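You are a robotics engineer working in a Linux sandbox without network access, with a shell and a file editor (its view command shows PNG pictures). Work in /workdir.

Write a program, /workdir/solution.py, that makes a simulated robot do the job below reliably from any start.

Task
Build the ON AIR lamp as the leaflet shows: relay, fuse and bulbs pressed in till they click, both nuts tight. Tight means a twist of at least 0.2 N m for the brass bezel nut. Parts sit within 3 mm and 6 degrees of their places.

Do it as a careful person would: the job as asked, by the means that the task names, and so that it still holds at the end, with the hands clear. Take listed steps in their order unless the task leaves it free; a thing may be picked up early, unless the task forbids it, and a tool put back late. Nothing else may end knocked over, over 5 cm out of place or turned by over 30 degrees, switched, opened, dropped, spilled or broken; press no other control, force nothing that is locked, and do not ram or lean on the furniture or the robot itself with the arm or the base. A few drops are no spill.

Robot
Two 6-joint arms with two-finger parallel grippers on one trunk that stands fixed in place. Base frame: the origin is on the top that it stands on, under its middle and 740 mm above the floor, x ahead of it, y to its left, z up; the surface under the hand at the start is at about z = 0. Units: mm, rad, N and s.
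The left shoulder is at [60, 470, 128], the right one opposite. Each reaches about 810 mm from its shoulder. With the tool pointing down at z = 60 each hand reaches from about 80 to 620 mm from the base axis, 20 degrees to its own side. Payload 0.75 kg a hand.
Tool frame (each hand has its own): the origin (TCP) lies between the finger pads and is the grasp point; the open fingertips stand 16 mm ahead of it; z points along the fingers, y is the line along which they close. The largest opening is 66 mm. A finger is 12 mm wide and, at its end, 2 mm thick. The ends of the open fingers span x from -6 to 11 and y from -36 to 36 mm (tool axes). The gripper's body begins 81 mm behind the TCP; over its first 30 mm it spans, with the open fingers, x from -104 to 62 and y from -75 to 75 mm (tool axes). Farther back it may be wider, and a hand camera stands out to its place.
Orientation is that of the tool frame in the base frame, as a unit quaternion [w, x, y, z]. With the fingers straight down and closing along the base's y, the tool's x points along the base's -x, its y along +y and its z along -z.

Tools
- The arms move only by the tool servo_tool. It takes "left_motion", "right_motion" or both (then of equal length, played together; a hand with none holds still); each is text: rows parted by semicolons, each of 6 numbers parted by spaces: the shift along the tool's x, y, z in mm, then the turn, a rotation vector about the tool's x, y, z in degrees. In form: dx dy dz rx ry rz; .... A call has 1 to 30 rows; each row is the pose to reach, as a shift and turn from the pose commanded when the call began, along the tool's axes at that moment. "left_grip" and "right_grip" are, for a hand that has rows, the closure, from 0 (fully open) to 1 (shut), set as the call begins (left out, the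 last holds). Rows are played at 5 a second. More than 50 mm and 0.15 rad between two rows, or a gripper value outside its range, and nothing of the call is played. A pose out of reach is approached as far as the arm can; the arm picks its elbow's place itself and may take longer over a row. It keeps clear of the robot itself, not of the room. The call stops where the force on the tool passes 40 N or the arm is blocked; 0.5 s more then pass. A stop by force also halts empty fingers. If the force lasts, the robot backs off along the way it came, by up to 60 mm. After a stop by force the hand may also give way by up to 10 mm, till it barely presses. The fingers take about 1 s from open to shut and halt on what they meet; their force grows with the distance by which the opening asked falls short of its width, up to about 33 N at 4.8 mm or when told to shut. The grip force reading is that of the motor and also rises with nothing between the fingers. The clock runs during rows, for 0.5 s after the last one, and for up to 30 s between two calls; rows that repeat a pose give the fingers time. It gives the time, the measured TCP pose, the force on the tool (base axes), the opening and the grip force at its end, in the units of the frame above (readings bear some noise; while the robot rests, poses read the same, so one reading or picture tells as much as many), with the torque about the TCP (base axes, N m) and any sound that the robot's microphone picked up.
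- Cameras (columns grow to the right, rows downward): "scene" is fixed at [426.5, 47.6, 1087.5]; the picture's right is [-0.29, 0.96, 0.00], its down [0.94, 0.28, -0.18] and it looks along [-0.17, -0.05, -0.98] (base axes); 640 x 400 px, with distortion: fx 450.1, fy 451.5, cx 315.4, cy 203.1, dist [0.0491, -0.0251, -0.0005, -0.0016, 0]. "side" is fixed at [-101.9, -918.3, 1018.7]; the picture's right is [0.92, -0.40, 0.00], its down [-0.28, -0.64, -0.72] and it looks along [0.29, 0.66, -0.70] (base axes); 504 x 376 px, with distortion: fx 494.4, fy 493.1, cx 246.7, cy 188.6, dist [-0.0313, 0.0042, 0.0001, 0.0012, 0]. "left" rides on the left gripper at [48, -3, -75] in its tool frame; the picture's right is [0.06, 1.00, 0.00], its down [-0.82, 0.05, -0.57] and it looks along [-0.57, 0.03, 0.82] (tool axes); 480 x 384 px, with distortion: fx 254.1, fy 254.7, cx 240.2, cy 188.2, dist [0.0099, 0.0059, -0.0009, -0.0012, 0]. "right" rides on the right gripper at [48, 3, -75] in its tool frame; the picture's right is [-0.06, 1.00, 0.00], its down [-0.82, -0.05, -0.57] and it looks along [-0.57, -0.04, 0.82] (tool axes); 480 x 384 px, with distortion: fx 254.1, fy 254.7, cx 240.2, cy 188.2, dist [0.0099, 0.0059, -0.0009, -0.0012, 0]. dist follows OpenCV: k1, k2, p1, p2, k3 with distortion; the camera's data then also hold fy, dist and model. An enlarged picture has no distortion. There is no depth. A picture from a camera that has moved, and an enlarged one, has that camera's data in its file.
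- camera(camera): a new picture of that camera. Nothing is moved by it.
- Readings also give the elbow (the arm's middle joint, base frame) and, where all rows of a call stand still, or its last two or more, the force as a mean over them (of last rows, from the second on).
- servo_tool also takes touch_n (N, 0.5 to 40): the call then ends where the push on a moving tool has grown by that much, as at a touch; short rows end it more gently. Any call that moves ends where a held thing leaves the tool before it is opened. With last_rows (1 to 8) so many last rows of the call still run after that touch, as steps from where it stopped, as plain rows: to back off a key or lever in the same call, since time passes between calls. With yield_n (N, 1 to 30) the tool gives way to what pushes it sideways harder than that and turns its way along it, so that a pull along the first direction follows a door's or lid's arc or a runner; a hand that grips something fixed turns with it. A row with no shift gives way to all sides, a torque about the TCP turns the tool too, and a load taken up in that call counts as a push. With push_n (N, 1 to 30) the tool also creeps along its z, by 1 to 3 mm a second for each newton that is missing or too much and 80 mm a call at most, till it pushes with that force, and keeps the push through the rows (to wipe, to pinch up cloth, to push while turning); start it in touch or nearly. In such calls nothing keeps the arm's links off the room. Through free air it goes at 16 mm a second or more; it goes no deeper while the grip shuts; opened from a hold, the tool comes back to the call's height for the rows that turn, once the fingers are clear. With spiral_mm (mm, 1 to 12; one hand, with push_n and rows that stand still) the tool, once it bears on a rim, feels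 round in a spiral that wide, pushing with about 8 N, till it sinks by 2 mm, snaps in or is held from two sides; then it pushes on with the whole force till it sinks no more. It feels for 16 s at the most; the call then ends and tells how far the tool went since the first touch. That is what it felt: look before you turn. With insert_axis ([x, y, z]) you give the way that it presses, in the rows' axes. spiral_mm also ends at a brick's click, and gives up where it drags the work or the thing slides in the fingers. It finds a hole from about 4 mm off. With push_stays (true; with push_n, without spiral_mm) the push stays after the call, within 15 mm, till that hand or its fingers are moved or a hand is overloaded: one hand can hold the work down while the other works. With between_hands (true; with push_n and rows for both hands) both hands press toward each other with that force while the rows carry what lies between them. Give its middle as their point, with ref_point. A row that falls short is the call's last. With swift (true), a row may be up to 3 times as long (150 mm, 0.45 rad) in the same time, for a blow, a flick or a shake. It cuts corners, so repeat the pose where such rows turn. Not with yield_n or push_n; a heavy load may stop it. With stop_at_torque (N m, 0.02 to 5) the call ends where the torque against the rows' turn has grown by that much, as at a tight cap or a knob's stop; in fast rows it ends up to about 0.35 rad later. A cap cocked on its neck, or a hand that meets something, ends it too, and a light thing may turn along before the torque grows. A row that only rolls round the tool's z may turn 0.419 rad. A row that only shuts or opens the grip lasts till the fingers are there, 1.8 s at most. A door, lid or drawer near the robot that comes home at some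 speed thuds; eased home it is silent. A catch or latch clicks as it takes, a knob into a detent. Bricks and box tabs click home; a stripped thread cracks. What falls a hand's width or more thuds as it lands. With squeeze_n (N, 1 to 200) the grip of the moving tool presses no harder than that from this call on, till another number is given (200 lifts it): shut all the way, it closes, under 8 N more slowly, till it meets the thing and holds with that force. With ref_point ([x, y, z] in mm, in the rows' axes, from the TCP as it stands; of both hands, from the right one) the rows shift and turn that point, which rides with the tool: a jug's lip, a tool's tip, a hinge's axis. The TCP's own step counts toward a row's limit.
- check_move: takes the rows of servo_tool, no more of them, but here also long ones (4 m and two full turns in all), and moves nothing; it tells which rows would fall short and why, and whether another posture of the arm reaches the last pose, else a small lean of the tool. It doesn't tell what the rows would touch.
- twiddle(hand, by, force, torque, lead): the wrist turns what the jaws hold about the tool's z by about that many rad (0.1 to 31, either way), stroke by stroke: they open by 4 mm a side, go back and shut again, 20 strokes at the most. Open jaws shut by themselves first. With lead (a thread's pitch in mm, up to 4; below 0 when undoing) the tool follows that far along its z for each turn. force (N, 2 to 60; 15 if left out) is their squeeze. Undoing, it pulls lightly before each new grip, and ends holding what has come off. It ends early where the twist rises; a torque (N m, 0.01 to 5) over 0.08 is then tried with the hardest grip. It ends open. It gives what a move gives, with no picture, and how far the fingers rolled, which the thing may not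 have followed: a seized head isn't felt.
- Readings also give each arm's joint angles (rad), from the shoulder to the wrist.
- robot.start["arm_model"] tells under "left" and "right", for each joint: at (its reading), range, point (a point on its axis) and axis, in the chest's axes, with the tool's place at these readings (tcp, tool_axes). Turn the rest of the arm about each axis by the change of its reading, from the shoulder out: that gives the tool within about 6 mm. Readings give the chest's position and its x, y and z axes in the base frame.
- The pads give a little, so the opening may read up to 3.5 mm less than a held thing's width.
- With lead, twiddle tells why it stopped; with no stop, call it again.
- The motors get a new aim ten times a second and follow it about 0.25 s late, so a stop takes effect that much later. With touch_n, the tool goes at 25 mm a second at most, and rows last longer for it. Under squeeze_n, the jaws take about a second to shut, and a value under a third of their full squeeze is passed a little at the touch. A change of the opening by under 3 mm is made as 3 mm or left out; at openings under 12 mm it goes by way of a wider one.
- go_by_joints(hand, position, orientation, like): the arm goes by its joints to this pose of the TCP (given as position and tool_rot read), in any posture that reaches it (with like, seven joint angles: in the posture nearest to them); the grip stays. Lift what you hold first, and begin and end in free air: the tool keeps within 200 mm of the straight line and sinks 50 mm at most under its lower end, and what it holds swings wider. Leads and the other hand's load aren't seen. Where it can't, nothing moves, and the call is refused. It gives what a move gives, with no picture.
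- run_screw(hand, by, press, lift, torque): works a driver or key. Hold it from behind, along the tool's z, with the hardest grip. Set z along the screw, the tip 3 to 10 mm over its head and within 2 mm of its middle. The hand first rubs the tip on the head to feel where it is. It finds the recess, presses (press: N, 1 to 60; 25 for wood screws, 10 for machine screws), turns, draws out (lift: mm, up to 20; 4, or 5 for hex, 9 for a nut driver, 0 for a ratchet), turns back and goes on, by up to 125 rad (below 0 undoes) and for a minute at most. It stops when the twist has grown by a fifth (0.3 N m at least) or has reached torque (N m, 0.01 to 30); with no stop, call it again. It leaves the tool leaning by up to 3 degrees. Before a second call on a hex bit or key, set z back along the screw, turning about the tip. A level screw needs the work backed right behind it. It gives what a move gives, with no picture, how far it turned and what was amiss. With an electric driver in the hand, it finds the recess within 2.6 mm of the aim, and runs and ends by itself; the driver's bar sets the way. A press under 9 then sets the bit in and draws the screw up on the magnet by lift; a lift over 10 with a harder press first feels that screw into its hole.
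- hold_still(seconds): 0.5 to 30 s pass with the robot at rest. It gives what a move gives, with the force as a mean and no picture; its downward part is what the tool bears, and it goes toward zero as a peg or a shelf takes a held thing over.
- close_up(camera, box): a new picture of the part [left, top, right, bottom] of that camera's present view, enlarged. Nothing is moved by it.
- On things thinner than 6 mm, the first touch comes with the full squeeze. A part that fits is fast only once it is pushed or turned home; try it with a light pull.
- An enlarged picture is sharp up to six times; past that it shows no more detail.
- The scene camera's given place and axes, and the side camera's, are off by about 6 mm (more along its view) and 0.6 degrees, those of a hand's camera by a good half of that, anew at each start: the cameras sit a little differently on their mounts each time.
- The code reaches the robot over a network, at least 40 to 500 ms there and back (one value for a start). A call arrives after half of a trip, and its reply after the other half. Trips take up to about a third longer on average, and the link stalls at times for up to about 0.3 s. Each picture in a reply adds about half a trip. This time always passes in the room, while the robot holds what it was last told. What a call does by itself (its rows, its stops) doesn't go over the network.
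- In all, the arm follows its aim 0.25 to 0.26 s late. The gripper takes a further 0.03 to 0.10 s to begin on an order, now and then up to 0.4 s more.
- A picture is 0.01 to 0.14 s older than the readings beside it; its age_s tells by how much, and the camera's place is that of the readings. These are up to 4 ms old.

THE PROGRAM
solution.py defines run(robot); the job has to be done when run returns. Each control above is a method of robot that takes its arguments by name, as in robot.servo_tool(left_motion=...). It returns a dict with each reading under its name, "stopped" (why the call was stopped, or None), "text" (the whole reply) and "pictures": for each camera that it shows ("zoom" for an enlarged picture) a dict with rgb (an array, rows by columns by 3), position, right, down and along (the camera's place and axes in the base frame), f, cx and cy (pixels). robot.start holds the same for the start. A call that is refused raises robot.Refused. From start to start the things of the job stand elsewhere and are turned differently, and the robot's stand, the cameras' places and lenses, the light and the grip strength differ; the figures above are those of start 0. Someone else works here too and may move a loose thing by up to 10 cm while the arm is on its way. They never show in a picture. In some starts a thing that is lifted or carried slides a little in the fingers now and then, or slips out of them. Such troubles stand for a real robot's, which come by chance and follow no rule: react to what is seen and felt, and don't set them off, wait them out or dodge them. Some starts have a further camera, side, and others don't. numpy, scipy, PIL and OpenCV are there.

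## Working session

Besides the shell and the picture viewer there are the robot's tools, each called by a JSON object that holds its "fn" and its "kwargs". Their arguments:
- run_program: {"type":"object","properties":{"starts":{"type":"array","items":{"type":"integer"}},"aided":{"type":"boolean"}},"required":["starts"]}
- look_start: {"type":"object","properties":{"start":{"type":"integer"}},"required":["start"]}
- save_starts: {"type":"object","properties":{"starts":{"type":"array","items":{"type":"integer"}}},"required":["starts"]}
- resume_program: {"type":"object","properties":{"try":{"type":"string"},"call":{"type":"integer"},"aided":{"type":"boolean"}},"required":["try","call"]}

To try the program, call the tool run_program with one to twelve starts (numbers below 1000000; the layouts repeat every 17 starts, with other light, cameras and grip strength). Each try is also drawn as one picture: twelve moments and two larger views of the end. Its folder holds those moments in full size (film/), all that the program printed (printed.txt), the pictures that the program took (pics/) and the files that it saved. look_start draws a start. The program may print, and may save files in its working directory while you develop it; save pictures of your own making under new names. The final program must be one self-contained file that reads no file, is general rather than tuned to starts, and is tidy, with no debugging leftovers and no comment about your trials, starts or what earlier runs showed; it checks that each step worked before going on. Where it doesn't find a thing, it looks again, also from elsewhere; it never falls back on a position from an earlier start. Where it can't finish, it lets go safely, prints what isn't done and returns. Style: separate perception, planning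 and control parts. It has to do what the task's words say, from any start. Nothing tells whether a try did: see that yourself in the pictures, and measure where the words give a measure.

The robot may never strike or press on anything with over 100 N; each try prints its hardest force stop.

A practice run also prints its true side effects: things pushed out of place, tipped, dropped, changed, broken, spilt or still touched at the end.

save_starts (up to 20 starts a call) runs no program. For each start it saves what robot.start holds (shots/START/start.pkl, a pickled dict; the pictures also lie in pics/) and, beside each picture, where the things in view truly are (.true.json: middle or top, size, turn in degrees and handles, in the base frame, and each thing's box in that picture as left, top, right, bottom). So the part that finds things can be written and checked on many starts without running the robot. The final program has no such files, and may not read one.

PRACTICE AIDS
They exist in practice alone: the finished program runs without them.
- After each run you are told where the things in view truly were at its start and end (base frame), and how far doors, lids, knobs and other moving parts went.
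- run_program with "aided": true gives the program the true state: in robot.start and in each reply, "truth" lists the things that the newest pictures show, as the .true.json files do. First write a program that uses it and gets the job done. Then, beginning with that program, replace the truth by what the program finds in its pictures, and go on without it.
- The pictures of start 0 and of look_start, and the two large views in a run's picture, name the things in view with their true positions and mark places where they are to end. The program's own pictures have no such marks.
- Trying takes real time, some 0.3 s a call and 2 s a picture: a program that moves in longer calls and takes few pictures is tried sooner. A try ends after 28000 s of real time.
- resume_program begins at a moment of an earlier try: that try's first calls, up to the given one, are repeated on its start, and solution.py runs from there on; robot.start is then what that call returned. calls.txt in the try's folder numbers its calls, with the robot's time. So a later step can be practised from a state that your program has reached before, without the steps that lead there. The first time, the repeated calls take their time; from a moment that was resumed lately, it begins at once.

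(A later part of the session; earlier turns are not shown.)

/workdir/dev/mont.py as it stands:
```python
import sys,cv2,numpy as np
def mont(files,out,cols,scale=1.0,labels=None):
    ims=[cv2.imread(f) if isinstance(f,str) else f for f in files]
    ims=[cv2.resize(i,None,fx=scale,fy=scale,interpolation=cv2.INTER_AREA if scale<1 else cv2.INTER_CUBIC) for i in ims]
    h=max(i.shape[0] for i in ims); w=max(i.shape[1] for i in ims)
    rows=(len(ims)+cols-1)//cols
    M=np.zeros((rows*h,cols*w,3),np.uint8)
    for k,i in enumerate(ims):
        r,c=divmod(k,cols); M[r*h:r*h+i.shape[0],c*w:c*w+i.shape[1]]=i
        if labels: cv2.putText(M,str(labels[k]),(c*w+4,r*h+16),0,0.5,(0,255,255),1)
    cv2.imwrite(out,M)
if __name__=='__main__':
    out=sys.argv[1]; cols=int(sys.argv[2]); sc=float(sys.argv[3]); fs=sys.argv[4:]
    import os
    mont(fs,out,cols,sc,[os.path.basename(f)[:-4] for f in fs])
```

View /workdir/view/a.png

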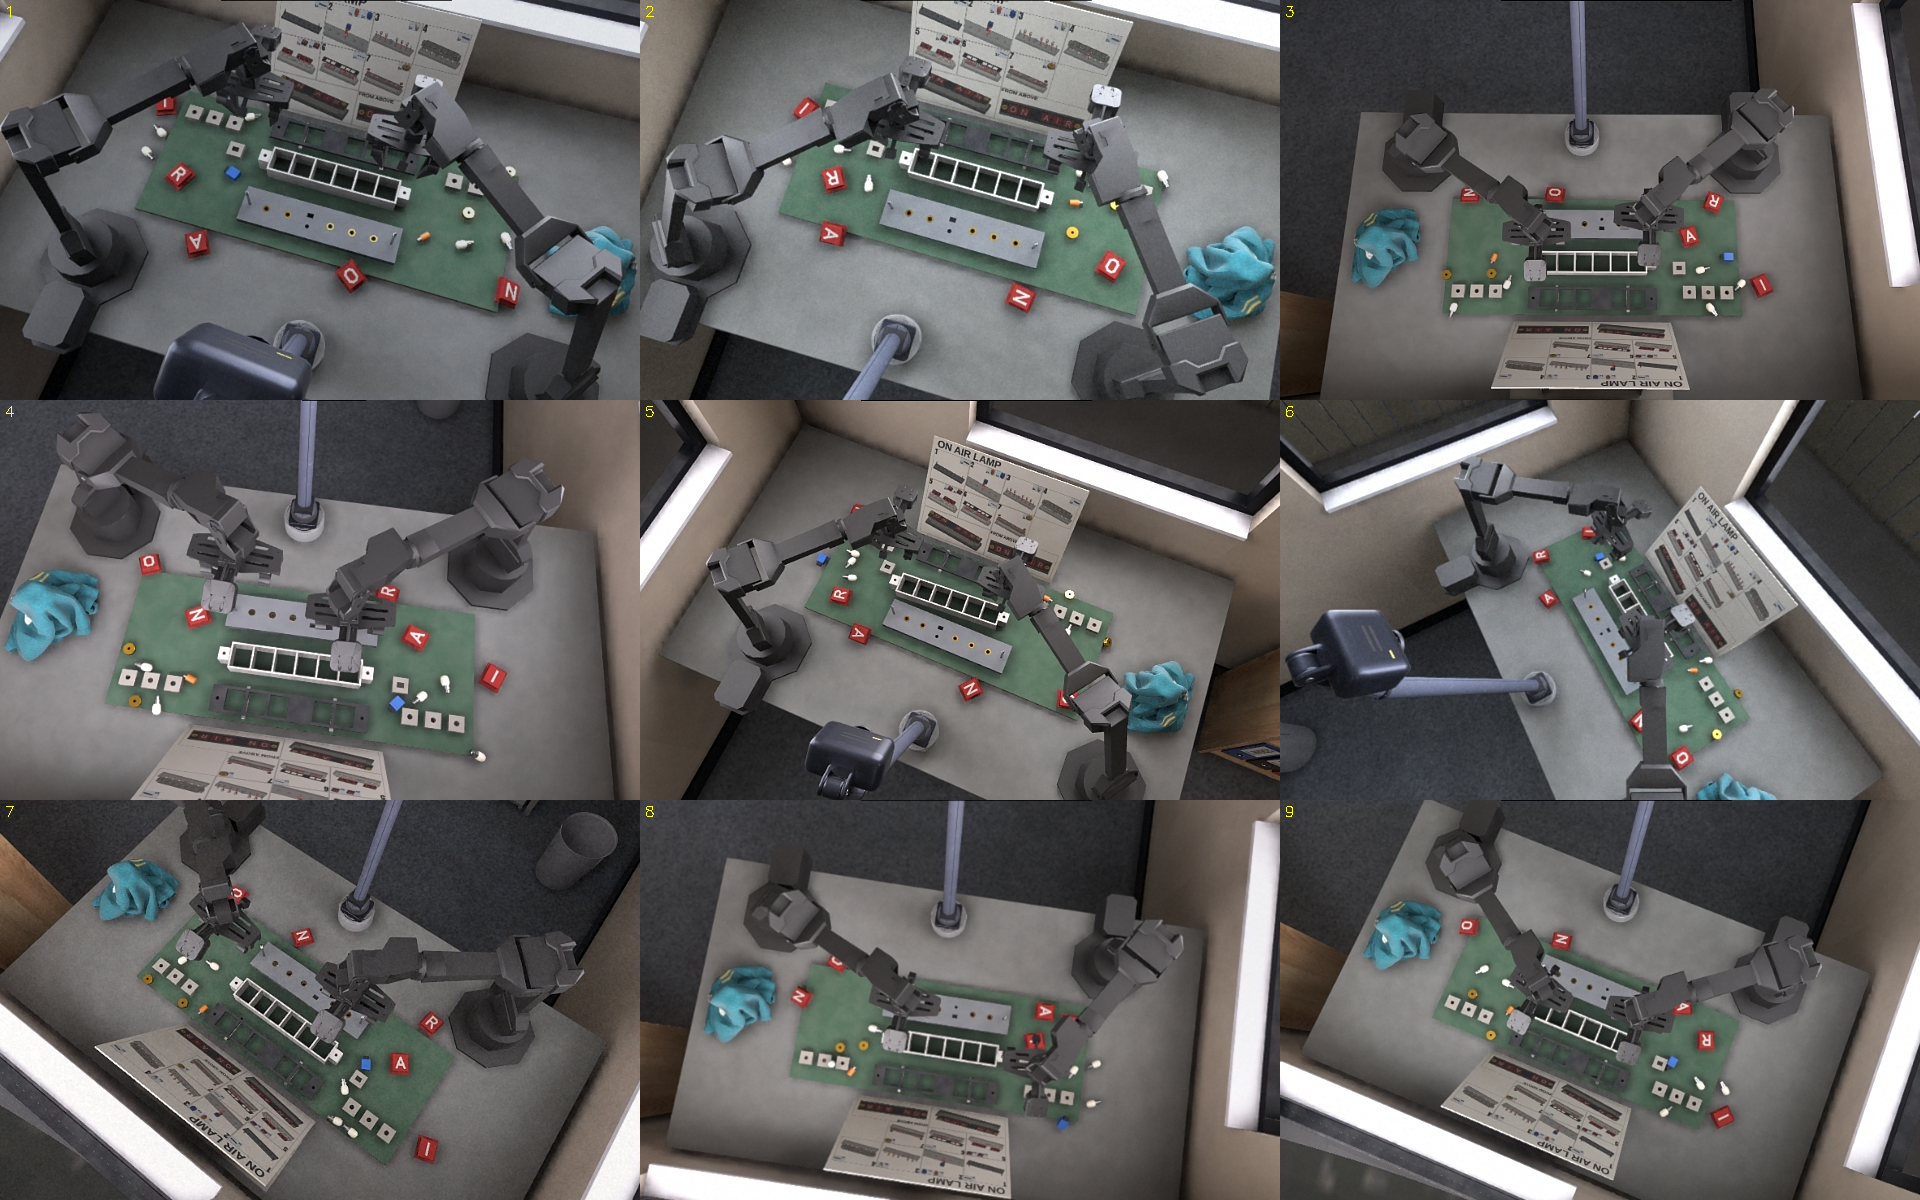

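View /workdir/view/b.png

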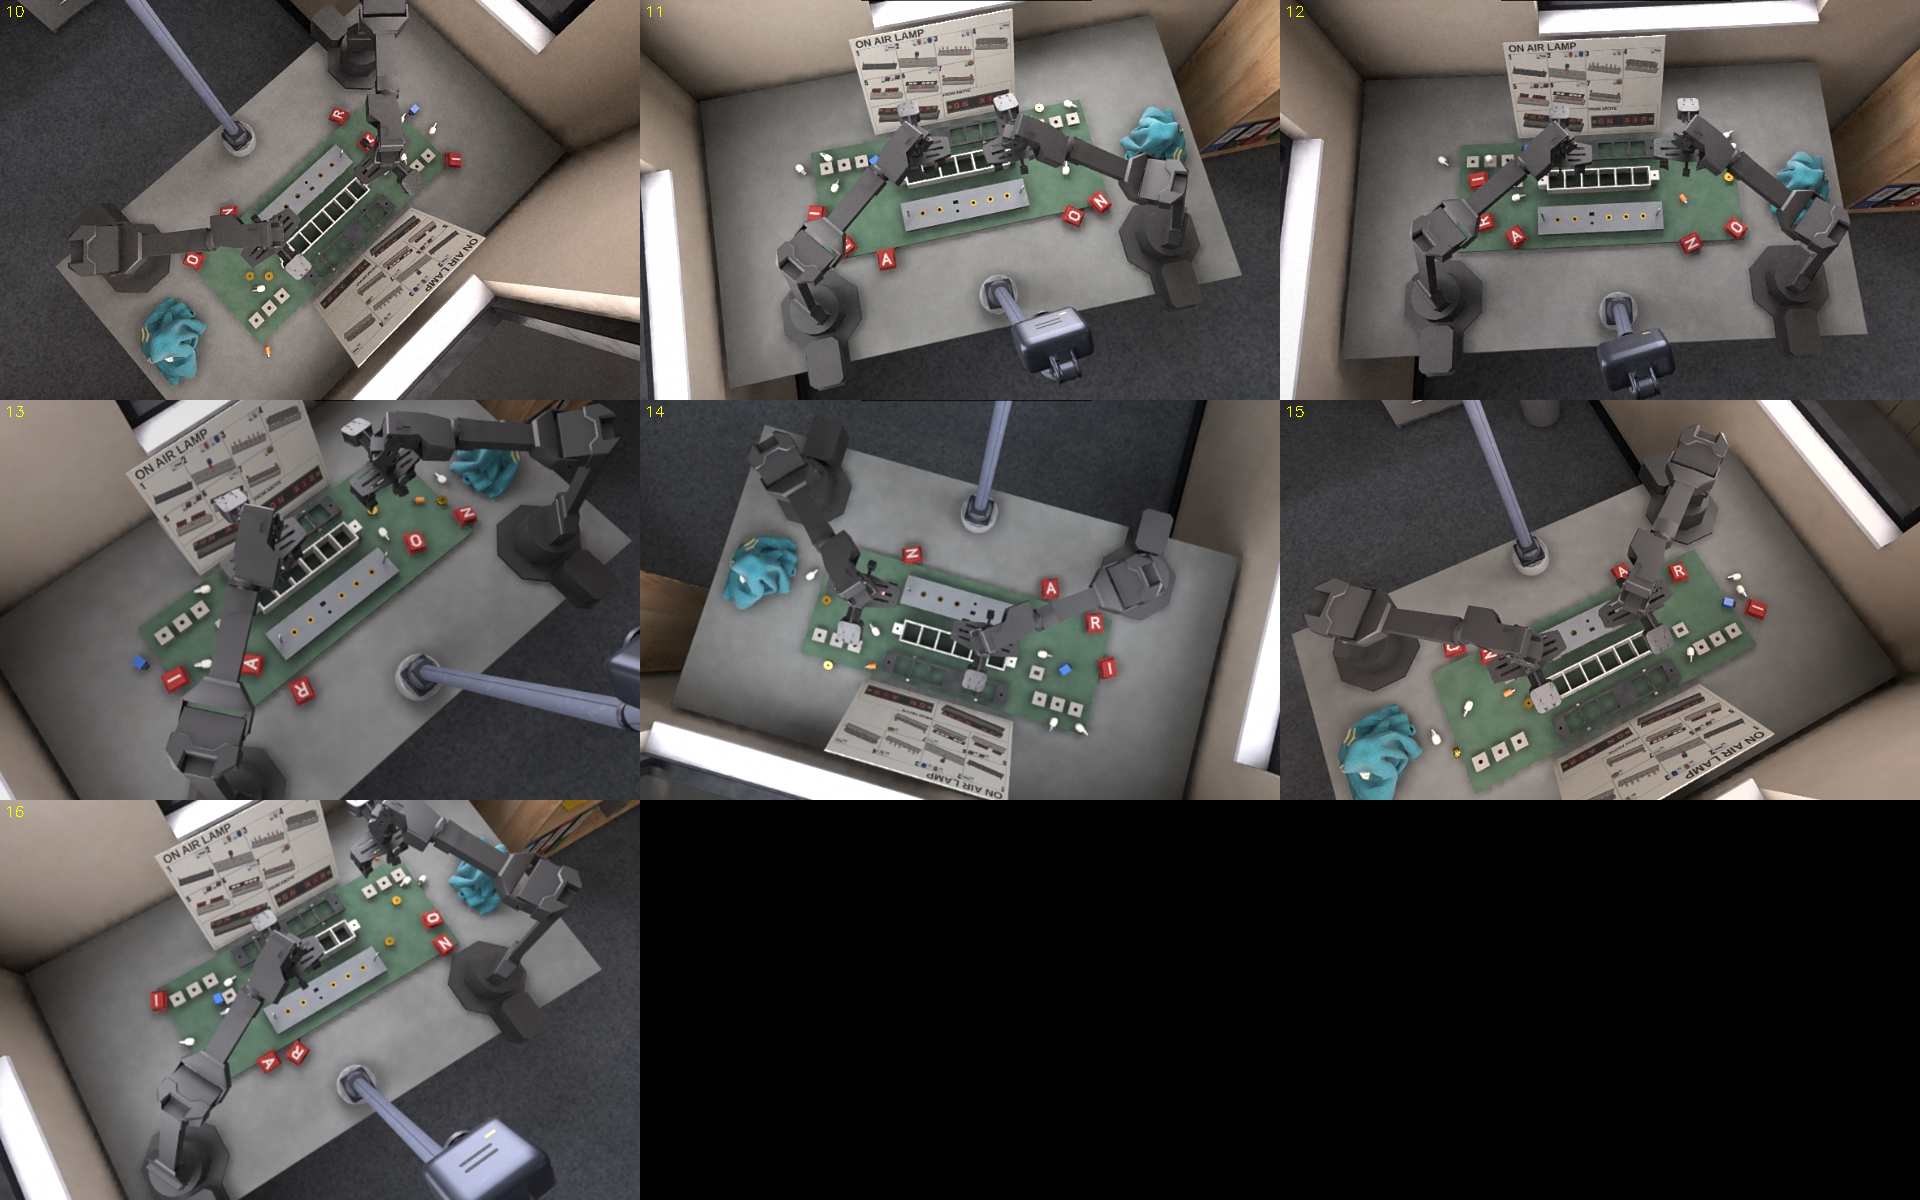

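```bash
cd /workdir; python3 - <<'E'
import json,glob
for i in range(17):
    seen={}
    for f in glob.glob(f'shots/{i}/pics/*.true.json'):
        for t in json.load(open(f))['things']:
            seen[(t['name'],tuple(t['centre']))]=t
    print('--',i,len(seen))
    s=''
    for k in sorted(seen):
        t=seen[k]
        s+=f"{t['name'].split()[-1][:5]}({t['centre'][0]:.0f},{t['centre'][1]:.0f},{t['centre'][2]:.0f} y{t['yaw']:.0f} t{t['tilt']}) "
        ex=set(t)-{'name','centre','size','yaw','tilt','foot_top_z','box'}
        if ex: s+=str({e:t[e] for e in ex})
    print(s)
E
cat > solution.py <<'E'
def run(robot):
    print([a for a in dir(robot) if not a.startswith('_')])
    print(robot.start.get('truth'))
    for box in ([210,15,380,140],[210,15,290,75],[250,25,330,85],[290,35,370,95],[215,60,295,120],[255,70,335,130],[295,80,375,140],[250,180,390,260]):
        r=robot.close_up(camera='scene',box=box)
        print(r['text'], {k:(v if k!='rgb' else v.shape) for k,v in r['pictures']['zoom'].items()})
E
```

```text
-- 0 16
bezel(463,-65,22 y-90 t0) relay(415,353,13 y-59 t90) nut(371,-442,17 y-18 t0) nut(492,-332,17 y176 t0) carri(365,-278,17 y142 t90) bulb(341,374,9 y-150 t90) bulb(348,319,19 y-147 t90) bulb(455,-298,18 y68 t82) bulb(475,-396,19 y175 t90) bulb(496,319,19 y-119 t90) lens(153,124,11 y-88 t0) lens(165,-181,16 y-85 t14) lens(257,288,21 y73 t0) lens(263,-352,21 y-14 t0) lens(370,227,21 y77 t0) grid(370,-65,32 y-90 t0) 
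-- 1 16
bezel(463,35,22 y-90 t0) relay(323,259,19 y-18 t90) nut(379,-269,17 y25 t0) nut(504,-340,17 y21 t0) carri(296,-186,17 y136 t90) bulb(307,-274,19 y-61 t90) bulb(318,460,9 y-122 t90) bulb(339,-359,19 y-146 t90) bulb(381,459,9 y60 t90) bulb(477,261,19 y-60 t90) lens(147,274,11 y120 t0) lens(170,-60,17 y-38 t13) lens(230,-377,17 y88 t19) lens(282,366,21 y-115 t0) lens(453,473,11 y-68 t0) grid(370,35,32 y-90 t0) 
-- 2 16
bezel(463,-65,22 y-90 t0) relay(474,215,19 y177 t90) nut(317,-297,17 y134 t0) nut(404,-374,17 y-95 t0) carri(384,-290,17 y-148 t90) bulb(301,161,19 y17 t90) bulb(306,364,9 y145 t90) bulb(359,241,19 y-92 t90) bulb(459,-291,19 y-57 t90) bulb(488,-463,19 y-148 t90) lens(153,-226,11 y171 t0) lens(172,202,17 y-177 t19) lens(269,-392,21 y-108 t0) lens(288,238,21 y121 t0) lens(425,352,17 y65 t14) grid(370,-65,32 y-90 t0) 
-- 3 16
bezel(463,35,22 y-90 t0) relay(348,401,19 y179 t90) nut(398,-239,17 y-155 t0) nut(402,-360,17 y30 t0) carri(358,-237,17 y-102 t90) bulb(383,335,19 y121 t90) bulb(420,-193,19 y168 t90) bulb(425,431,19 y-53 t90) bulb(490,354,19 y43 t90) bulb(495,-336,19 y-25 t90) lens(172,-74,17 y174 t18) lens(175,-313,18 y-178 t21) lens(193,373,21 y-112 t0) lens(292,301,21 y107 t0) lens(423,493,11 y113 t0) grid(370,35,32 y-90 t0) 
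-- 4 16
bezel(463,35,22 y-90 t0) relay(424,263,19 y-129 t90) nut(382,-341,17 y-72 t0) nut(493,-297,17 y-37 t0) carri(428,-194,17 y167 t90) bulb(363,370,19 y19 t90) bulb(402,314,19 y-63 t90) bulb(416,-300,19 y-120 t90) bulb(495,-249,19 y-169 t90) bulb(502,443,14 y77 t116) lens(165,224,16 y170 t14) lens(170,-351,17 y115 t14) lens(265,297,21 y158 t0) lens(285,-207,21 y-153 t0) lens(330,477,11 y65 t0) grid(370,35,32 y-90 t0) 
-- 5 16
bezel(463,35,22 y-90 t0) relay(330,457,9 y88 t90) nut(417,-374,10 y-160 t44) nut(504,-234,17 y-103 t0) carri(469,-182,17 y172 t90) bulb(310,355,19 y-165 t90) bulb(350,374,19 y-104 t90) bulb(383,381,19 y177 t90) bulb(403,-264,19 y-97 t90) bulb(427,-171,19 y-103 t90) lens(152,-80,15 y50 t8) lens(173,256,17 y-179 t20) lens(224,-324,21 y-166 t0) lens(251,353,21 y8 t0) lens(512,420,19 y-166 t20) grid(351,68,32 y-87 t0) 
-- 6 16
bezel(463,35,22 y-90 t0) relay(372,304,19 y83 t90) nut(390,-354,17 y159 t0) nut(514,-293,9 y107 t24) carri(433,-172,17 y-117 t90) bulb(305,276,19 y-142 t90) bulb(324,-298,19 y-101 t90) bulb(434,266,18 y-146 t82) bulb(460,467,9 y-73 t90) bulb(485,-167,19 y-110 t90) lens(153,253,11 y12 t0) lens(200,403,21 y74 t0) lens(220,-221,21 y-76 t0) lens(269,-357,21 y-87 t0) lens(391,405,21 y-120 t0) grid(370,35,32 y-90 t0) 
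-- 7 16
bezel(463,35,22 y-90 t0) relay(336,262,19 y123 t90) nut(489,-210,17 y42 t0) nut(494,-328,17 y-156 t0) carri(473,-158,17 y-18 t90) bulb(361,-220,19 y-90 t90) bulb(392,-291,19 y163 t90) bulb(416,253,19 y-137 t90) bulb(491,323,19 y-96 t90) bulb(493,279,19 y-81 t90) lens(147,-78,11 y53 t0) lens(147,340,11 y81 t0) lens(152,-309,11 y7 t0) lens(286,331,21 y123 t0) lens(417,492,11 y-71 t0) grid(370,35,32 y-90 t0) 
-- 8 16
bezel(463,35,22 y-90 t0) relay(511,394,17 y74 t115) nut(389,-177,17 y-18 t0) nut(404,-239,17 y-9 t0) carri(461,-197,17 y-121 t90) bulb(340,-153,19 y173 t90) bulb(346,460,8 y61 t82) bulb(375,402,19 y-116 t90) bulb(448,472,9 y113 t90) bulb(451,-251,30 y101 t0) lens(169,-288,17 y-23 t14) lens(221,305,21 y2 t0) lens(245,375,21 y-90 t0) lens(283,-371,19 y160 t18) lens(306,288,21 y17 t0) grid(362,44,32 y-90 t0) 
-- 9 16
bezel(463,35,22 y-90 t0) relay(367,299,19 y-99 t90) nut(402,-284,17 y145 t0) nut(487,-190,17 y-131 t0) carri(406,-171,17 y-39 t90) bulb(329,-288,19 y-42 t90) bulb(337,-203,19 y84 t90) bulb(374,459,9 y-133 t90) bulb(388,388,19 y-126 t90) bulb(492,334,19 y152 t90) lens(165,-115,16 y-170 t14) lens(210,270,21 y23 t0) lens(229,-375,18 y-167 t17) lens(273,364,21 y-69 t0) lens(448,481,11 y-133 t0) grid(370,35,32 y-90 t0) 
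-- 10 16
bezel(463,35,22 y-90 t0) relay(308,473,9 y-178 t90) nut(338,-256,17 y-96 t0) nut(377,-215,17 y86 t0) carri(533,-363,7 y60 t90) bulb(303,424,19 y12 t90) bulb(376,-157,19 y81 t90) bulb(383,-263,19 y-31 t90) bulb(395,476,9 y110 t90) bulb(402,334,19 y65 t90) lens(153,-179,15 y142 t9) lens(157,285,16 y111 t13) lens(187,-345,21 y-64 t0) lens(283,289,21 y-176 t0) lens(509,445,18 y139 t19) grid(370,35,32 y-90 t0) 
-- 11 16
bezel(463,35,22 y-90 t0) relay(441,254,19 y-152 t90) nut(411,-244,17 y-152 t0) nut(499,-239,17 y-136 t0) carri(380,-314,17 y132 t90) bulb(305,-269,19 y-21 t90) bulb(391,378,19 y-36 t90) bulb(459,468,9 y-148 t90) bulb(480,392,19 y46 t90) bulb(490,-331,19 y-129 t90) lens(157,276,13 y-92 t5) lens(167,-253,17 y-36 t13) lens(189,-334,21 y116 t0) lens(214,381,21 y28 t0) lens(321,443,19 y-18 t17) grid(370,35,32 y-90 t0) 
-- 12 16
bezel(463,35,22 y-90 t0) relay(480,239,19 y-9 t90) nut(364,-339,17 y54 t0) nut(503,-207,17 y138 t0) carri(305,-205,17 y176 t90) bulb(334,264,19 y-82 t90) bulb(445,345,35 y119 t0) bulb(450,-358,19 y154 t90) bulb(454,481,9 y-130 t90) bulb(497,-351,19 y-63 t90) lens(178,-212,19 y24 t18) lens(214,-341,21 y-44 t0) lens(219,272,21 y-57 t0) lens(263,361,21 y16 t0) lens(389,379,21 y9 t0) grid(370,35,32 y-90 t0) 
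-- 13 16
bezel(463,35,22 y-90 t0) relay(427,473,9 y110 t90) nut(296,-358,17 y21 t0) nut(388,-199,17 y-150 t0) carri(336,-311,17 y62 t90) bulb(317,-179,19 y176 t90) bulb(334,363,19 y59 t90) bulb(351,-407,8 y96 t83) bulb(380,239,19 y153 t90) bulb(484,262,19 y65 t90) lens(145,224,11 y76 t0) lens(229,-376,18 y165 t16) lens(253,-223,21 y67 t0) lens(264,278,21 y-45 t0) lens(345,431,21 y170 t0) grid(370,35,32 y-90 t0) 
-- 14 16
bezel(463,35,22 y-90 t0) relay(347,344,19 y48 t90) nut(349,-336,17 y90 t0) nut(515,-280,9 y178 t22) carri(487,-168,17 y-151 t90) bulb(290,-399,9 y56 t90) bulb(326,280,19 y111 t90) bulb(389,-188,19 y-131 t90) bulb(492,425,19 y72 t90) bulb(501,347,19 y-19 t90) lens(146,247,11 y110 t0) lens(162,-147,16 y-154 t12) lens(206,386,21 y110 t0) lens(284,-181,21 y82 t0) lens(314,453,17 y117 t13) grid(370,35,32 y-90 t0) 
-- 15 16
bezel(463,35,22 y-90 t0) relay(374,431,19 y-44 t90) nut(372,-169,17 y130 t0) nut(398,-371,12 y-44 t66) carri(324,-202,17 y170 t90) bulb(312,489,9 y-107 t90) bulb(314,-311,19 y-61 t90) bulb(339,-407,9 y96 t90) bulb(359,485,9 y3 t90) bulb(450,260,19 y-50 t90) lens(147,-287,11 y169 t0) lens(159,211,13 y93 t5) lens(212,-207,21 y-11 t0) lens(231,352,21 y79 t0) lens(420,491,11 y130 t0) grid(370,35,32 y-90 t0) 
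-- 16 16
bezel(463,-65,22 y-90 t0) relay(385,201,19 y82 t90) nut(287,-292,17 y99 t0) nut(381,-377,17 y118 t0) carri(539,-411,7 y72 t90) bulb(329,327,19 y151 t90) bulb(345,196,19 y168 t90) bulb(398,-477,11 y-112 t104) bulb(417,-431,19 y-170 t90) bulb(418,148,19 y-170 t90) lens(151,90,11 y24 t0) lens(170,166,17 y-177 t17) lens(200,-417,21 y93 t0) lens(280,-432,21 y-13 t0) lens(468,341,19 y62 t19) grid(370,-65,32 y-90 t0) 
```

{"fn": "run_program", "kwargs": {"starts": [11], "aided": true}}

```text
start 11: the program ran to its end; ended at 4 s after 8 calls; force stops 0; side effects: none; picture: runs/003_start11/film.png
truly, at the start (base frame, mm): white reflector grid middle [370.0, 35.0, 32.0], turned -90.0 degrees; red letter lens middle [167.0, -253.0, 17.0], turned -36.0 degrees; red letter lens middle [189.0, -334.0, 21.0], turned 116.0 degrees; red letter lens middle [157.0, 276.0, 13.0], turned -92.0 degrees; red letter lens middle [321.0, 443.0, 19.0], turned -18.0 degrees; red letter lens middle [214.0, 381.0, 21.0], turned 28.0 degrees; black lamp bezel middle [463.0, 35.0, 22.0], turned -90.0 degrees; blue tally relay middle [441.0, 254.0, 19.0], turned -152.0 degrees; orange fuse carrier middle [380.0, -314.0, 17.0], turned 132.0 degrees; push-in bulb middle [480.0, 392.0, 19.0], turned 46.0 degrees; push-in bulb middle [459.0, 468.0, 9.0], turned -148.0 degrees; push-in bulb middle [391.0, 378.0, 19.0], turned -36.0 degrees; push-in bulb middle [490.0, -331.0, 19.0], turned -129.0 degrees; push-in bulb middle [305.0, -269.0, 19.0], turned -21.0 degrees; brass bezel nut middle [411.0, -244.0, 17.0], turned -152.0 degrees; brass bezel nut middle [499.0, -239.0, 17.0], turned -136.0 degrees
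truly, at the end (base frame, mm): white reflector grid middle [370.0, 35.0, 32.0], turned -90.0 degrees; red letter lens middle [167.0, -253.0, 17.0], turned -36.0 degrees; red letter lens middle [189.0, -334.0, 21.0], turned 116.0 degrees; red letter lens middle [157.0, 276.0, 13.0], turned -92.0 degrees; red letter lens middle [321.0, 443.0, 19.0], turned -18.0 degrees; red letter lens middle [214.0, 381.0, 21.0], turned 28.0 degrees; black lamp bezel middle [463.0, 35.0, 22.0], turned -90.0 degrees; blue tally relay middle [441.0, 254.0, 19.0], turned -152.0 degrees; orange fuse carrier middle [380.0, -314.0, 17.0], turned 132.0 degrees; push-in bulb middle [480.0, 392.0, 19.0], turned 46.0 degrees; push-in bulb middle [459.0, 468.0, 9.0], turned -148.0 degrees; push-in bulb middle [391.0, 378.0, 19.0], turned -36.0 degrees; push-in bulb middle [490.0, -331.0, 19.0], turned -129.0 degrees; push-in bulb middle [305.0, -269.0, 19.0], turned -21.0 degrees; brass bezel nut middle [411.0, -244.0, 17.0], turned -152.0 degrees; brass bezel nut middle [499.0, -239.0, 17.0], turned -136.0 degrees
6.0, 26.0, 13.0], 'yaw': -136.0, 'tilt': 0, 'foot_top_z': [10.0, 23.0]}]
3.21 times; it has an f, cx and cy of its own {'position': array([ -95.4,  137.8, 1475.2]), 'right': array([-0.2126, -0.9771,  0.    ]), 'down': array([-0.9466,  0.206 , -0.248 ]), 'along': array([ 0.2423, -0.0527, -0.9688]), 'f': 1701.4, 'cx': 384.9, 'cy': 598.0, 'age_s': 0.029, 'rgb': (397, 640, 3)}
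6.68 times; it has an f, cx and cy of its own {'position': array([ -95.4,  137.8, 1475.2]), 'right': array([-0.2126, -0.9771,  0.    ]), 'down': array([-0.9466,  0.206 , -0.248 ]), 'along': array([ 0.2423, -0.0527, -0.9688]), 'f': 3541.8, 'cx': 754.0, 'cy': 1244.9, 'age_s': 0.045, 'rgb': (397, 640, 3)}
6.70 times; it has an f, cx and cy of its own {'position': array([ -95.4,  137.8, 1475.2]), 'right': array([-0.2126, -0.9771,  0.    ]), 'down': array([-0.9466,  0.206 , -0.248 ]), 'along': array([ 0.2423, -0.0527, -0.9688]), 'f': 3551.5, 'cx': 489.0, 'cy': 1182.7, 'age_s': 0.052, 'rgb': (397, 640, 3)}
6.69 times; it has an f, cx and cy of its own {'position': array([ -95.4,  137.8, 1475.2]), 'right': array([-0.2126, -0.9771,  0.    ]), 'down': array([-0.9466,  0.206 , -0.248 ]), 'along': array([ 0.2423, -0.0527, -0.9688]), 'f': 3546.6, 'cx': 222.2, 'cy': 1115.6, 'age_s': 0.055, 'rgb': (397, 640, 3)}
6.66 times; it has an f, cx and cy of its own {'position': array([ -95.4,  137.8, 1475.2]), 'right': array([-0.2126, -0.9771,  0.    ]), 'down': array([-0.9466,  0.206 , -0.248 ]), 'along': array([ 0.2423, -0.0527, -0.9688]), 'f': 3532.2, 'cx': 720.5, 'cy': 946.6, 'age_s': 0.048, 'rgb': (397, 640, 3)}
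6.67 times; it has an f, cx and cy of its own {'position': array([ -95.4,  137.8, 1475.2]), 'right': array([-0.2126, -0.9771,  0.    ]), 'down': array([-0.9466,  0.206 , -0.248 ]), 'along': array([ 0.2423, -0.0527, -0.9688]), 'f': 3537.0, 'cx': 455.7, 'cy': 882.1, 'age_s': 0.042, 'rgb': (397, 640, 3)}
6.67 times; it has an f, cx and cy of its own {'position': array([ -95.4,  137.8, 1475.2]), 'right': array([-0.2126, -0.9771,  0.    ]), 'down': array([-0.9466,  0.206 , -0.248 ]), 'along': array([ 0.2423, -0.0527, -0.9688]), 'f': 3537.0, 'cx': 189.3, 'cy': 816.1, 'age_s': 0.038, 'rgb': (397, 640, 3)}
4.57 times; it has an f, cx and cy of its own {'position': array([ -95.4,  137.8, 1475.2]), 'right': array([-0.2126, -0.9771,  0.    ]), 'down': array([-0.9466,  0.206 , -0.248 ]), 'along': array([ 0.2423, -0.0527, -0.9688]), 'f': 2425.1, 'cx': 298.6, 'cy': 121.3, 'age_s': 0.028, 'rgb': (397, 640, 3)}
```

```bash
cd /workdir; ls runs/003_start11 runs/003_start11/*; python3 dev/mont.py view/a.png 3 1.0 runs/003_start11/pics/00[1-8]_zoom.png; head -c 1500 runs/003_start11/printed.txt; cat runs/003_start11/calls.txt
```

```text
runs/003_start11/calls.txt
runs/003_start11/film.png
runs/003_start11/printed.txt
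runs/003_start11/solution.py

runs/003_start11:
calls.txt
film
film.png
pics
printed.txt
solution.py

runs/003_start11/film:
00_0s.png
01_0s.png
02_0s.png
03_0s.png
04_0s.png
05_0s.png
06_4s.png
07_4s.png
08_4s.png
09_4s.png
10_4s.png
11_4s.png

runs/003_start11/pics:
000_left.json
000_left.png
000_right.json
000_right.png
000_scene.json
000_scene.png
000_side.json
000_side.png
001_zoom.json
001_zoom.png
002_zoom.json
002_zoom.png
003_zoom.json
003_zoom.png
004_zoom.json
004_zoom.png
005_zoom.json
005_zoom.png
006_zoom.json
006_zoom.png
007_zoom.json
007_zoom.png
008_zoom.json
008_zoom.png
['Refused', 'start']
[{'name': 'white reflector grid', 'centre': [370.0, 35.0, 32.0], 'size': [340.0, 58.0, 43.0], 'yaw': -90.0, 'tilt': 0, 'foot_top_z': [10.0, 53.0]}, {'name': 'red letter lens', 'centre': [167.0, -253.0, 17.0], 'size': [47.0, 55.0, 22.0], 'yaw': -36.0, 'tilt': 13, 'foot_top_z': [-1.0, 35.0]}, {'name': 'red letter lens', 'centre': [189.0, -334.0, 21.0], 'size': [47.0, 55.0, 21.0], 'yaw': 116.0, 'tilt': 0, 'foot_top_z': [10.0, 31.0]}, {'name': 'red letter lens', 'centre': [157.0, 276.0, 13.0], 'size': [47.0, 55.0, 21.0], 'yaw': -92.0, 'tilt': 5, 'foot_top_z': [0.0, 25.0]}, {'name': 'red letter lens', 'centre': [321.0, 443.0, 19.0], 'size': [47.0, 55.0, 21.0], 'yaw': -18.0, 'tilt': 17, 'foot_top_z': [-1.0, 39.0]}, {'name': 'red letter lens', 'centre': [214.0, 381.0, 21.0], 'size': [47.0, 55.0, 22.0], 'yaw': 28.0, 'tilt': 0, 'foot_top_z': [10.0, 32.0]}, {'name': 'black lamp bezel', 'centre': [463.0, 35.0, 22.0], 'size': [344.0, 58.0, 8.0], 'yaw': -90.0, 'tilt': 0, 'foot_top_z': [18.0, 26.0]}, {'name': 'blue tally relay', 'centre': [441.0, 254.0, 19.0], 'size': [22.0, 17.0, 35.0], 'yaw': -152.0, 'tilt': 90, 'foot_top_z': [10.0, 27.0]}, {'name': 'orange fuse carrier', 'centre':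 [380.0, -314.0, 17.0], 'size': [14.0, 14.0, 29.0], 'yaw': 132.0, 'tilt': 90, 'foot_top_z': [10.0, 24.0]}, {'name': 'push-in bulb', 'centre': [480.0, 392.0, 19.0], 'size': [18.0, 18.0, 39.0], 'yaw': 46.0, 'tilt': 90, 'foot_top_z': [10.0, 28.0]}, {'name': 'push-in bulb', 'centre': [459.0, 461 0.2 s close_up
2 0.7 s close_up
3 1.1 s close_up
4 1.8 s close_up
5 2.2 s close_up
6 2.7 s close_up
7 3.1 s close_up
8 3.6 s close_up
```

View /workdir/view/a.png

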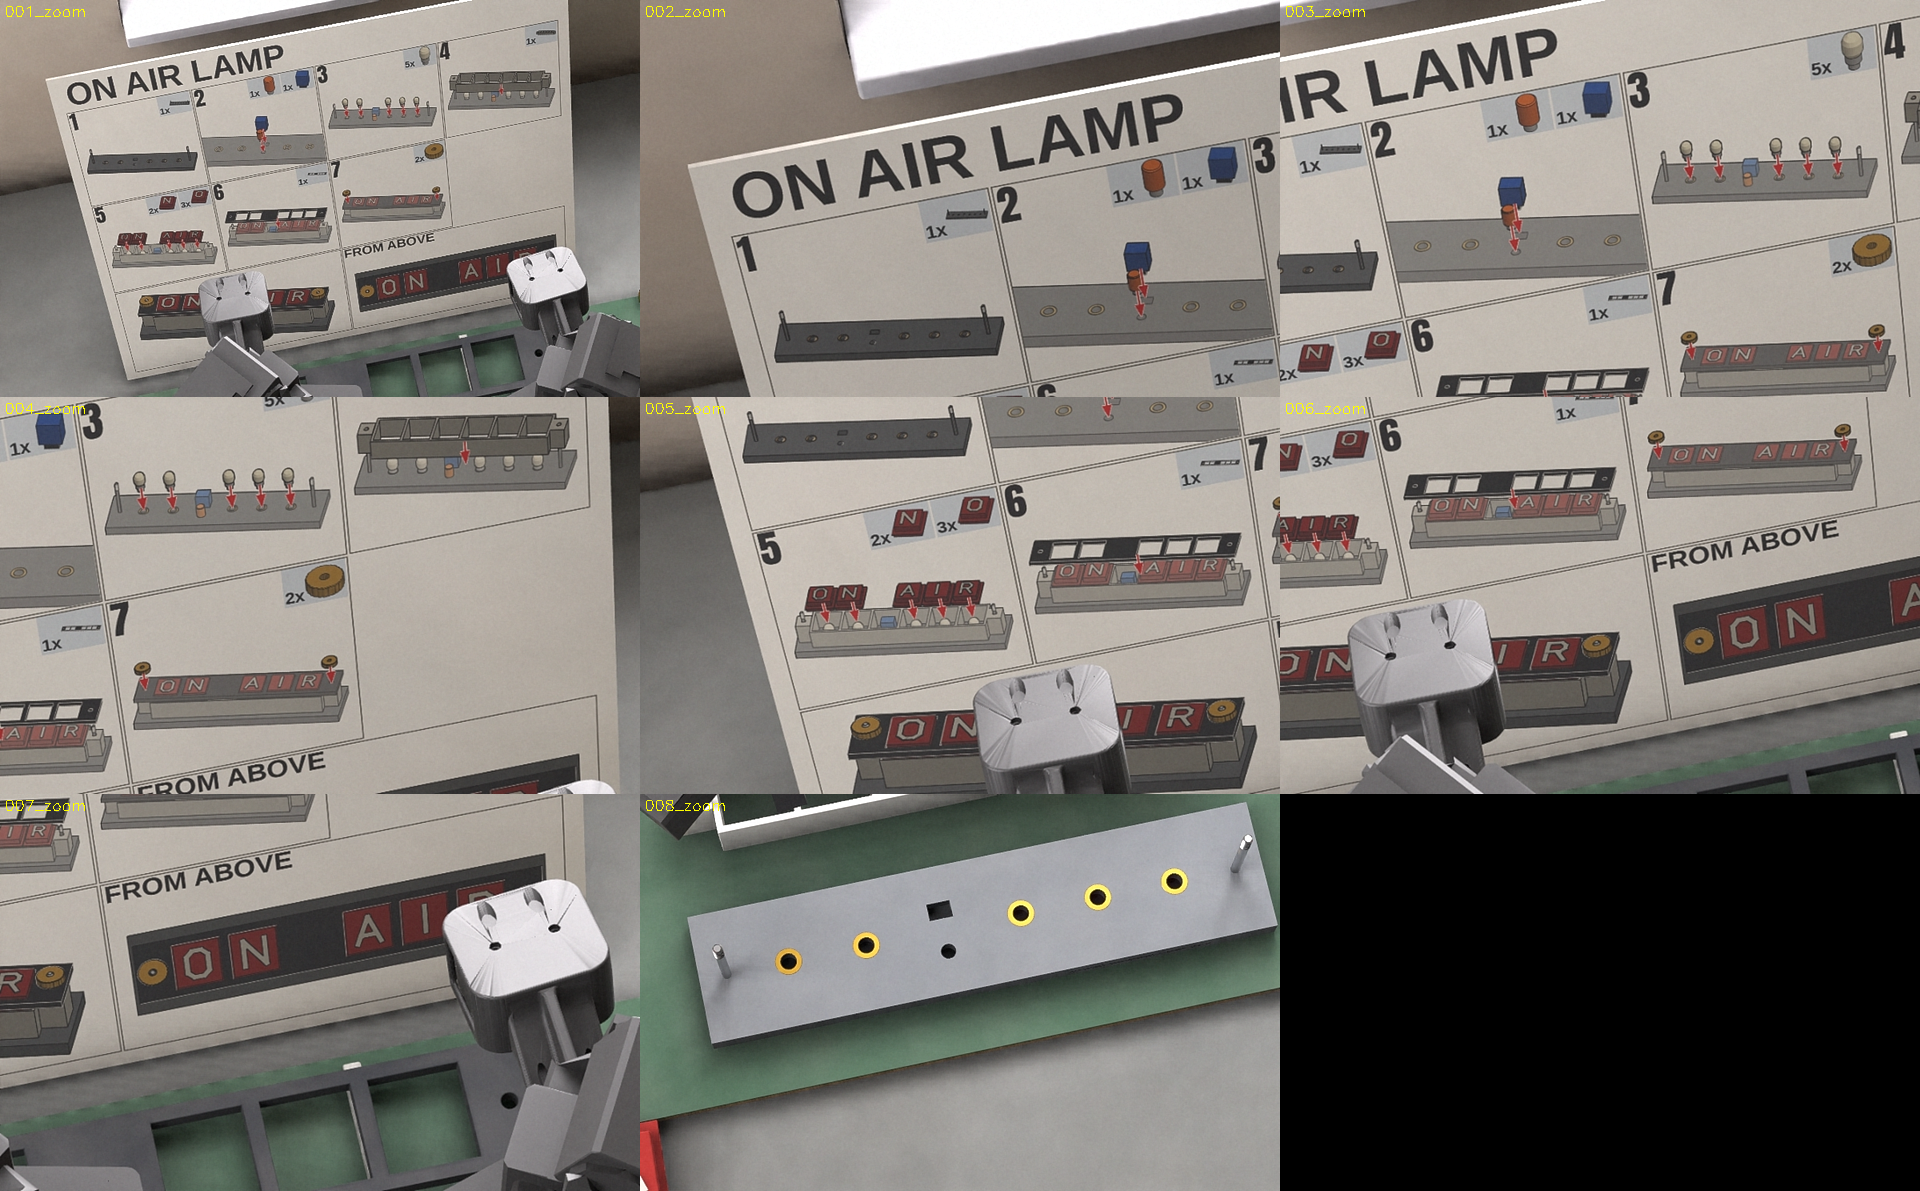

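View /workdir/runs/003_start11/film.png

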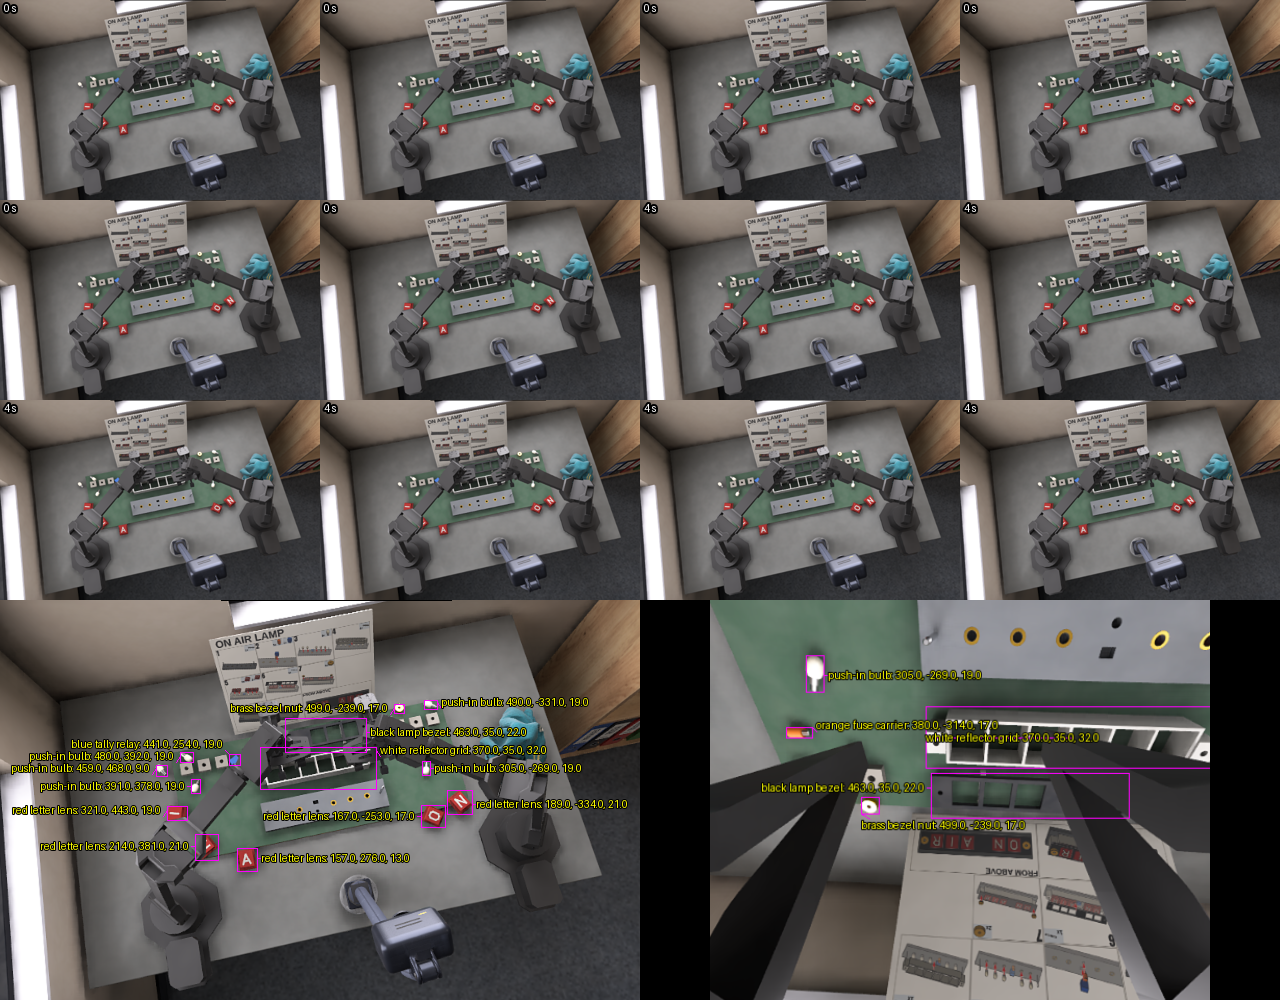

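```bash
cd /workdir; cat > solution.py <<'E'
import numpy as np, time, os, sys
from scipy.spatial.transform import Rotation as Rot
def proj(p,P):
    d=np.array(P)-p['position']; z=d@p['along']
    return p['cx']+p['f']*(d@p['right'])/z, p['cy']+p['f']*(d@p['down'])/z
def run(robot):
    print(os.getcwd(), os.listdir('.'), sys.version, os.path.exists('/workdir/dev'), os.cpu_count())
    t=time.time()
    r=robot.servo_tool(left_motion=';'.join(f'0 {30*i} 0 0 0 0' for i in range(1,6)), right_motion=';'.join(f'0 {-30*i} 0 0 0 0' for i in range(1,6)))
    print(time.time()-t, r['text'], list(r), list(r['pictures']))
    t=time.time()
    r=robot.hold_still(seconds=1)
    print(time.time()-t, r['text'], list(r), list(r['pictures']))
    t=time.time()
    r=robot.camera(camera='scene')
    print(time.time()-t, r['text'], list(r), list(r['pictures']))
    sc=r['pictures']['scene']
    t=time.time()
    r=robot.check_move(left_motion='0 0 100 0 45 0')
    print(time.time()-t, r['text'], list(r))
    for h,s in (('left',1),('right',-1)):
        t=time.time()
        r=robot.go_by_joints(hand=h,position=[300,s*330,130],orientation=[0,0,1,0])
        print(time.time()-t, r['text'])
    for h in ('left','right'):
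        r=robot.camera(camera=h)
        p=r['pictures'][h]
        for th in r['truth']:
            if 'grid' in th['name'] or 'bezel' in th['name'] and 'nut' not in th['name']: continue
            u,v=proj(p,th['centre'])
            if 30<u<450 and 30<v<350:
                t=time.time()
                z=robot.close_up(camera=h,box=[int(u-50),int(v-40),int(u+50),int(v+40)])
                print(time.time()-t,th,z['text'])
E
```

```text
(no output)
```

{"fn": "run_program", "kwargs": {"starts": [11], "aided": true}}

```text
start 11: the program ran to its end; ended at 13 s after 18 calls; force stops 0; side effects: none; picture: runs/004_start11/film.png
truly, at the start (base frame, mm): white reflector grid middle [370.0, 35.0, 32.0], turned -90.0 degrees; red letter lens middle [167.0, -253.0, 17.0], turned -36.0 degrees; red letter lens middle [189.0, -334.0, 21.0], turned 116.0 degrees; red letter lens middle [157.0, 276.0, 13.0], turned -92.0 degrees; red letter lens middle [321.0, 443.0, 19.0], turned -18.0 degrees; red letter lens middle [214.0, 381.0, 21.0], turned 28.0 degrees; black lamp bezel middle [463.0, 35.0, 22.0], turned -90.0 degrees; blue tally relay middle [441.0, 254.0, 19.0], turned -152.0 degrees; orange fuse carrier middle [380.0, -314.0, 17.0], turned 132.0 degrees; push-in bulb middle [480.0, 392.0, 19.0], turned 46.0 degrees; push-in bulb middle [459.0, 468.0, 9.0], turned -148.0 degrees; push-in bulb middle [391.0, 378.0, 19.0], turned -36.0 degrees; push-in bulb middle [490.0, -331.0, 19.0], turned -129.0 degrees; push-in bulb middle [305.0, -269.0, 19.0], turned -21.0 degrees; brass bezel nut middle [411.0, -244.0, 17.0], turned -152.0 degrees; brass bezel nut middle [499.0, -239.0, 17.0], turned -136.0 degrees
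truly, at the end (base frame, mm): white reflector grid middle [370.0, 35.0, 32.0], turned -90.0 degrees; red letter lens middle [167.0, -253.0, 17.0], turned -36.0 degrees; red letter lens middle [189.0, -334.0, 21.0], turned 116.0 degrees; red letter lens middle [157.0, 276.0, 13.0], turned -92.0 degrees; red letter lens middle [321.0, 443.0, 19.0], turned -18.0 degrees; red letter lens middle [214.0, 381.0, 21.0], turned 28.0 degrees; black lamp bezel middle [463.0, 35.0, 22.0], turned -90.0 degrees; blue tally relay middle [441.0, 254.0, 19.0], turned -152.0 degrees; orange fuse carrier middle [380.0, -314.0, 17.0], turned 132.0 degrees; push-in bulb middle [480.0, 392.0, 19.0], turned 46.0 degrees; push-in bulb middle [459.0, 468.0, 9.0], turned -148.0 degrees; push-in bulb middle [391.0, 378.0, 19.0], turned -36.0 degrees; push-in bulb middle [490.0, -331.0, 19.0], turned -129.0 degrees; push-in bulb middle [305.0, -269.0, 19.0], turned -21.0 degrees; brass bezel nut middle [411.0, -244.0, 17.0], turned -152.0 degrees; brass bezel nut middle [499.0, -239.0, 17.0], turned -136.0 degrees
bow: [62.0, 468.9, 434.1]
right_position: [299.8, -329.9, 125.3]
right_tool_rot: [-0.009, 0.002, 1.0, -0.006]
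right_wrist_force: [5.6, 2.6, 0.6]
right_ft_torque: [-0.12, 0.14, -0.04]
right_grip_width: 65.9
right_grasp_force: 0.1
right_joint angles: [0.529, -0.187, 0.0, 2.129, 0.0, 1.223, 0.531]
right_elbow: [62.0, -469.0, 434.0]
chest position: [-0.1, 0.1, 128.1]
chest axes: [[1.0, 0.0, 0.0], [0.0, 1.0, 0.0], [0.0, 0.0, 1.0]]
0.5711724758148193 {'name': 'red letter lens', 'centre': [321.0, 443.0, 19.0], 'size': [47.0, 55.0, 21.0], 'yaw': -18.0, 'tilt': 17, 'foot_top_z': [-1.0, 39.0]} 4.82 times; it has an f, cx and cy of its own
0.49636054039001465 {'name': 'blue tally relay', 'centre': [441.0, 254.0, 19.0], 'size': [22.0, 17.0, 35.0], 'yaw': -152.0, 'tilt': 90, 'foot_top_z': [10.0, 27.0]} 4.82 times; it has an f, cx and cy of its own
0.48043012619018555 {'name': 'push-in bulb', 'centre': [480.0, 392.0, 19.0], 'size': [18.0, 18.0, 39.0], 'yaw': 46.0, 'tilt': 90, 'foot_top_z': [10.0, 28.0]} 4.80 times; it has an f, cx and cy of its own
0.5860276222229004 {'name': 'push-in bulb', 'centre': [459.0, 468.0, 9.0], 'size': [18.0, 18.0, 39.0], 'yaw': -148.0, 'tilt': 90, 'foot_top_z': [0.0, 18.0]} 4.82 times; it has an f, cx and cy of its own
0.5244307518005371 {'name': 'push-in bulb', 'centre': [391.0, 378.0, 19.0], 'size': [18.0, 18.0, 39.0], 'yaw': -36.0, 'tilt': 90, 'foot_top_z': [10.0, 28.0]} 4.80 times; it has an f, cx and cy of its own
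0.47066378593444824 {'name': 'orange fuse carrier', 'centre': [380.0, -314.0, 17.0], 'size': [14.0, 14.0, 29.0], 'yaw': 132.0, 'tilt': 90, 'foot_top_z': [10.0, 24.0]} 4.80 times; it has an f, cx and cy of its own
0.4579606056213379 {'name': 'push-in bulb', 'centre': [490.0, -331.0, 19.0], 'size': [18.0, 18.0, 39.0], 'yaw': -129.0, 'tilt': 90, 'foot_top_z': [10.0, 28.0]} 4.80 times; it has an f, cx and cy of its own
0.48890089988708496 {'name': 'push-in bulb', 'centre': [305.0, -269.0, 19.0], 'size': [18.0, 18.0, 39.0], 'yaw': -21.0, 'tilt': 90, 'foot_top_z': [10.0, 28.0]} 4.81 times; it has an f, cx and cy of its own
0.4785335063934326 {'name': 'brass bezel nut', 'centre': [411.0, -244.0, 17.0], 'size': [26.0, 26.0, 13.0], 'yaw': -152.0, 'tilt': 0, 'foot_top_z': [10.0, 23.0]} 4.81 times; it has an f, cx and cy of its own
0.47334742546081543 {'name': 'brass bezel nut', 'centre': [499.0, -239.0, 17.0], 'size': [26.0, 26.0, 13.0], 'yaw': -136.0, 'tilt': 0, 'foot_top_z': [10.0, 23.0]} 4.81 times; it has an f, cx and cy of its own
```

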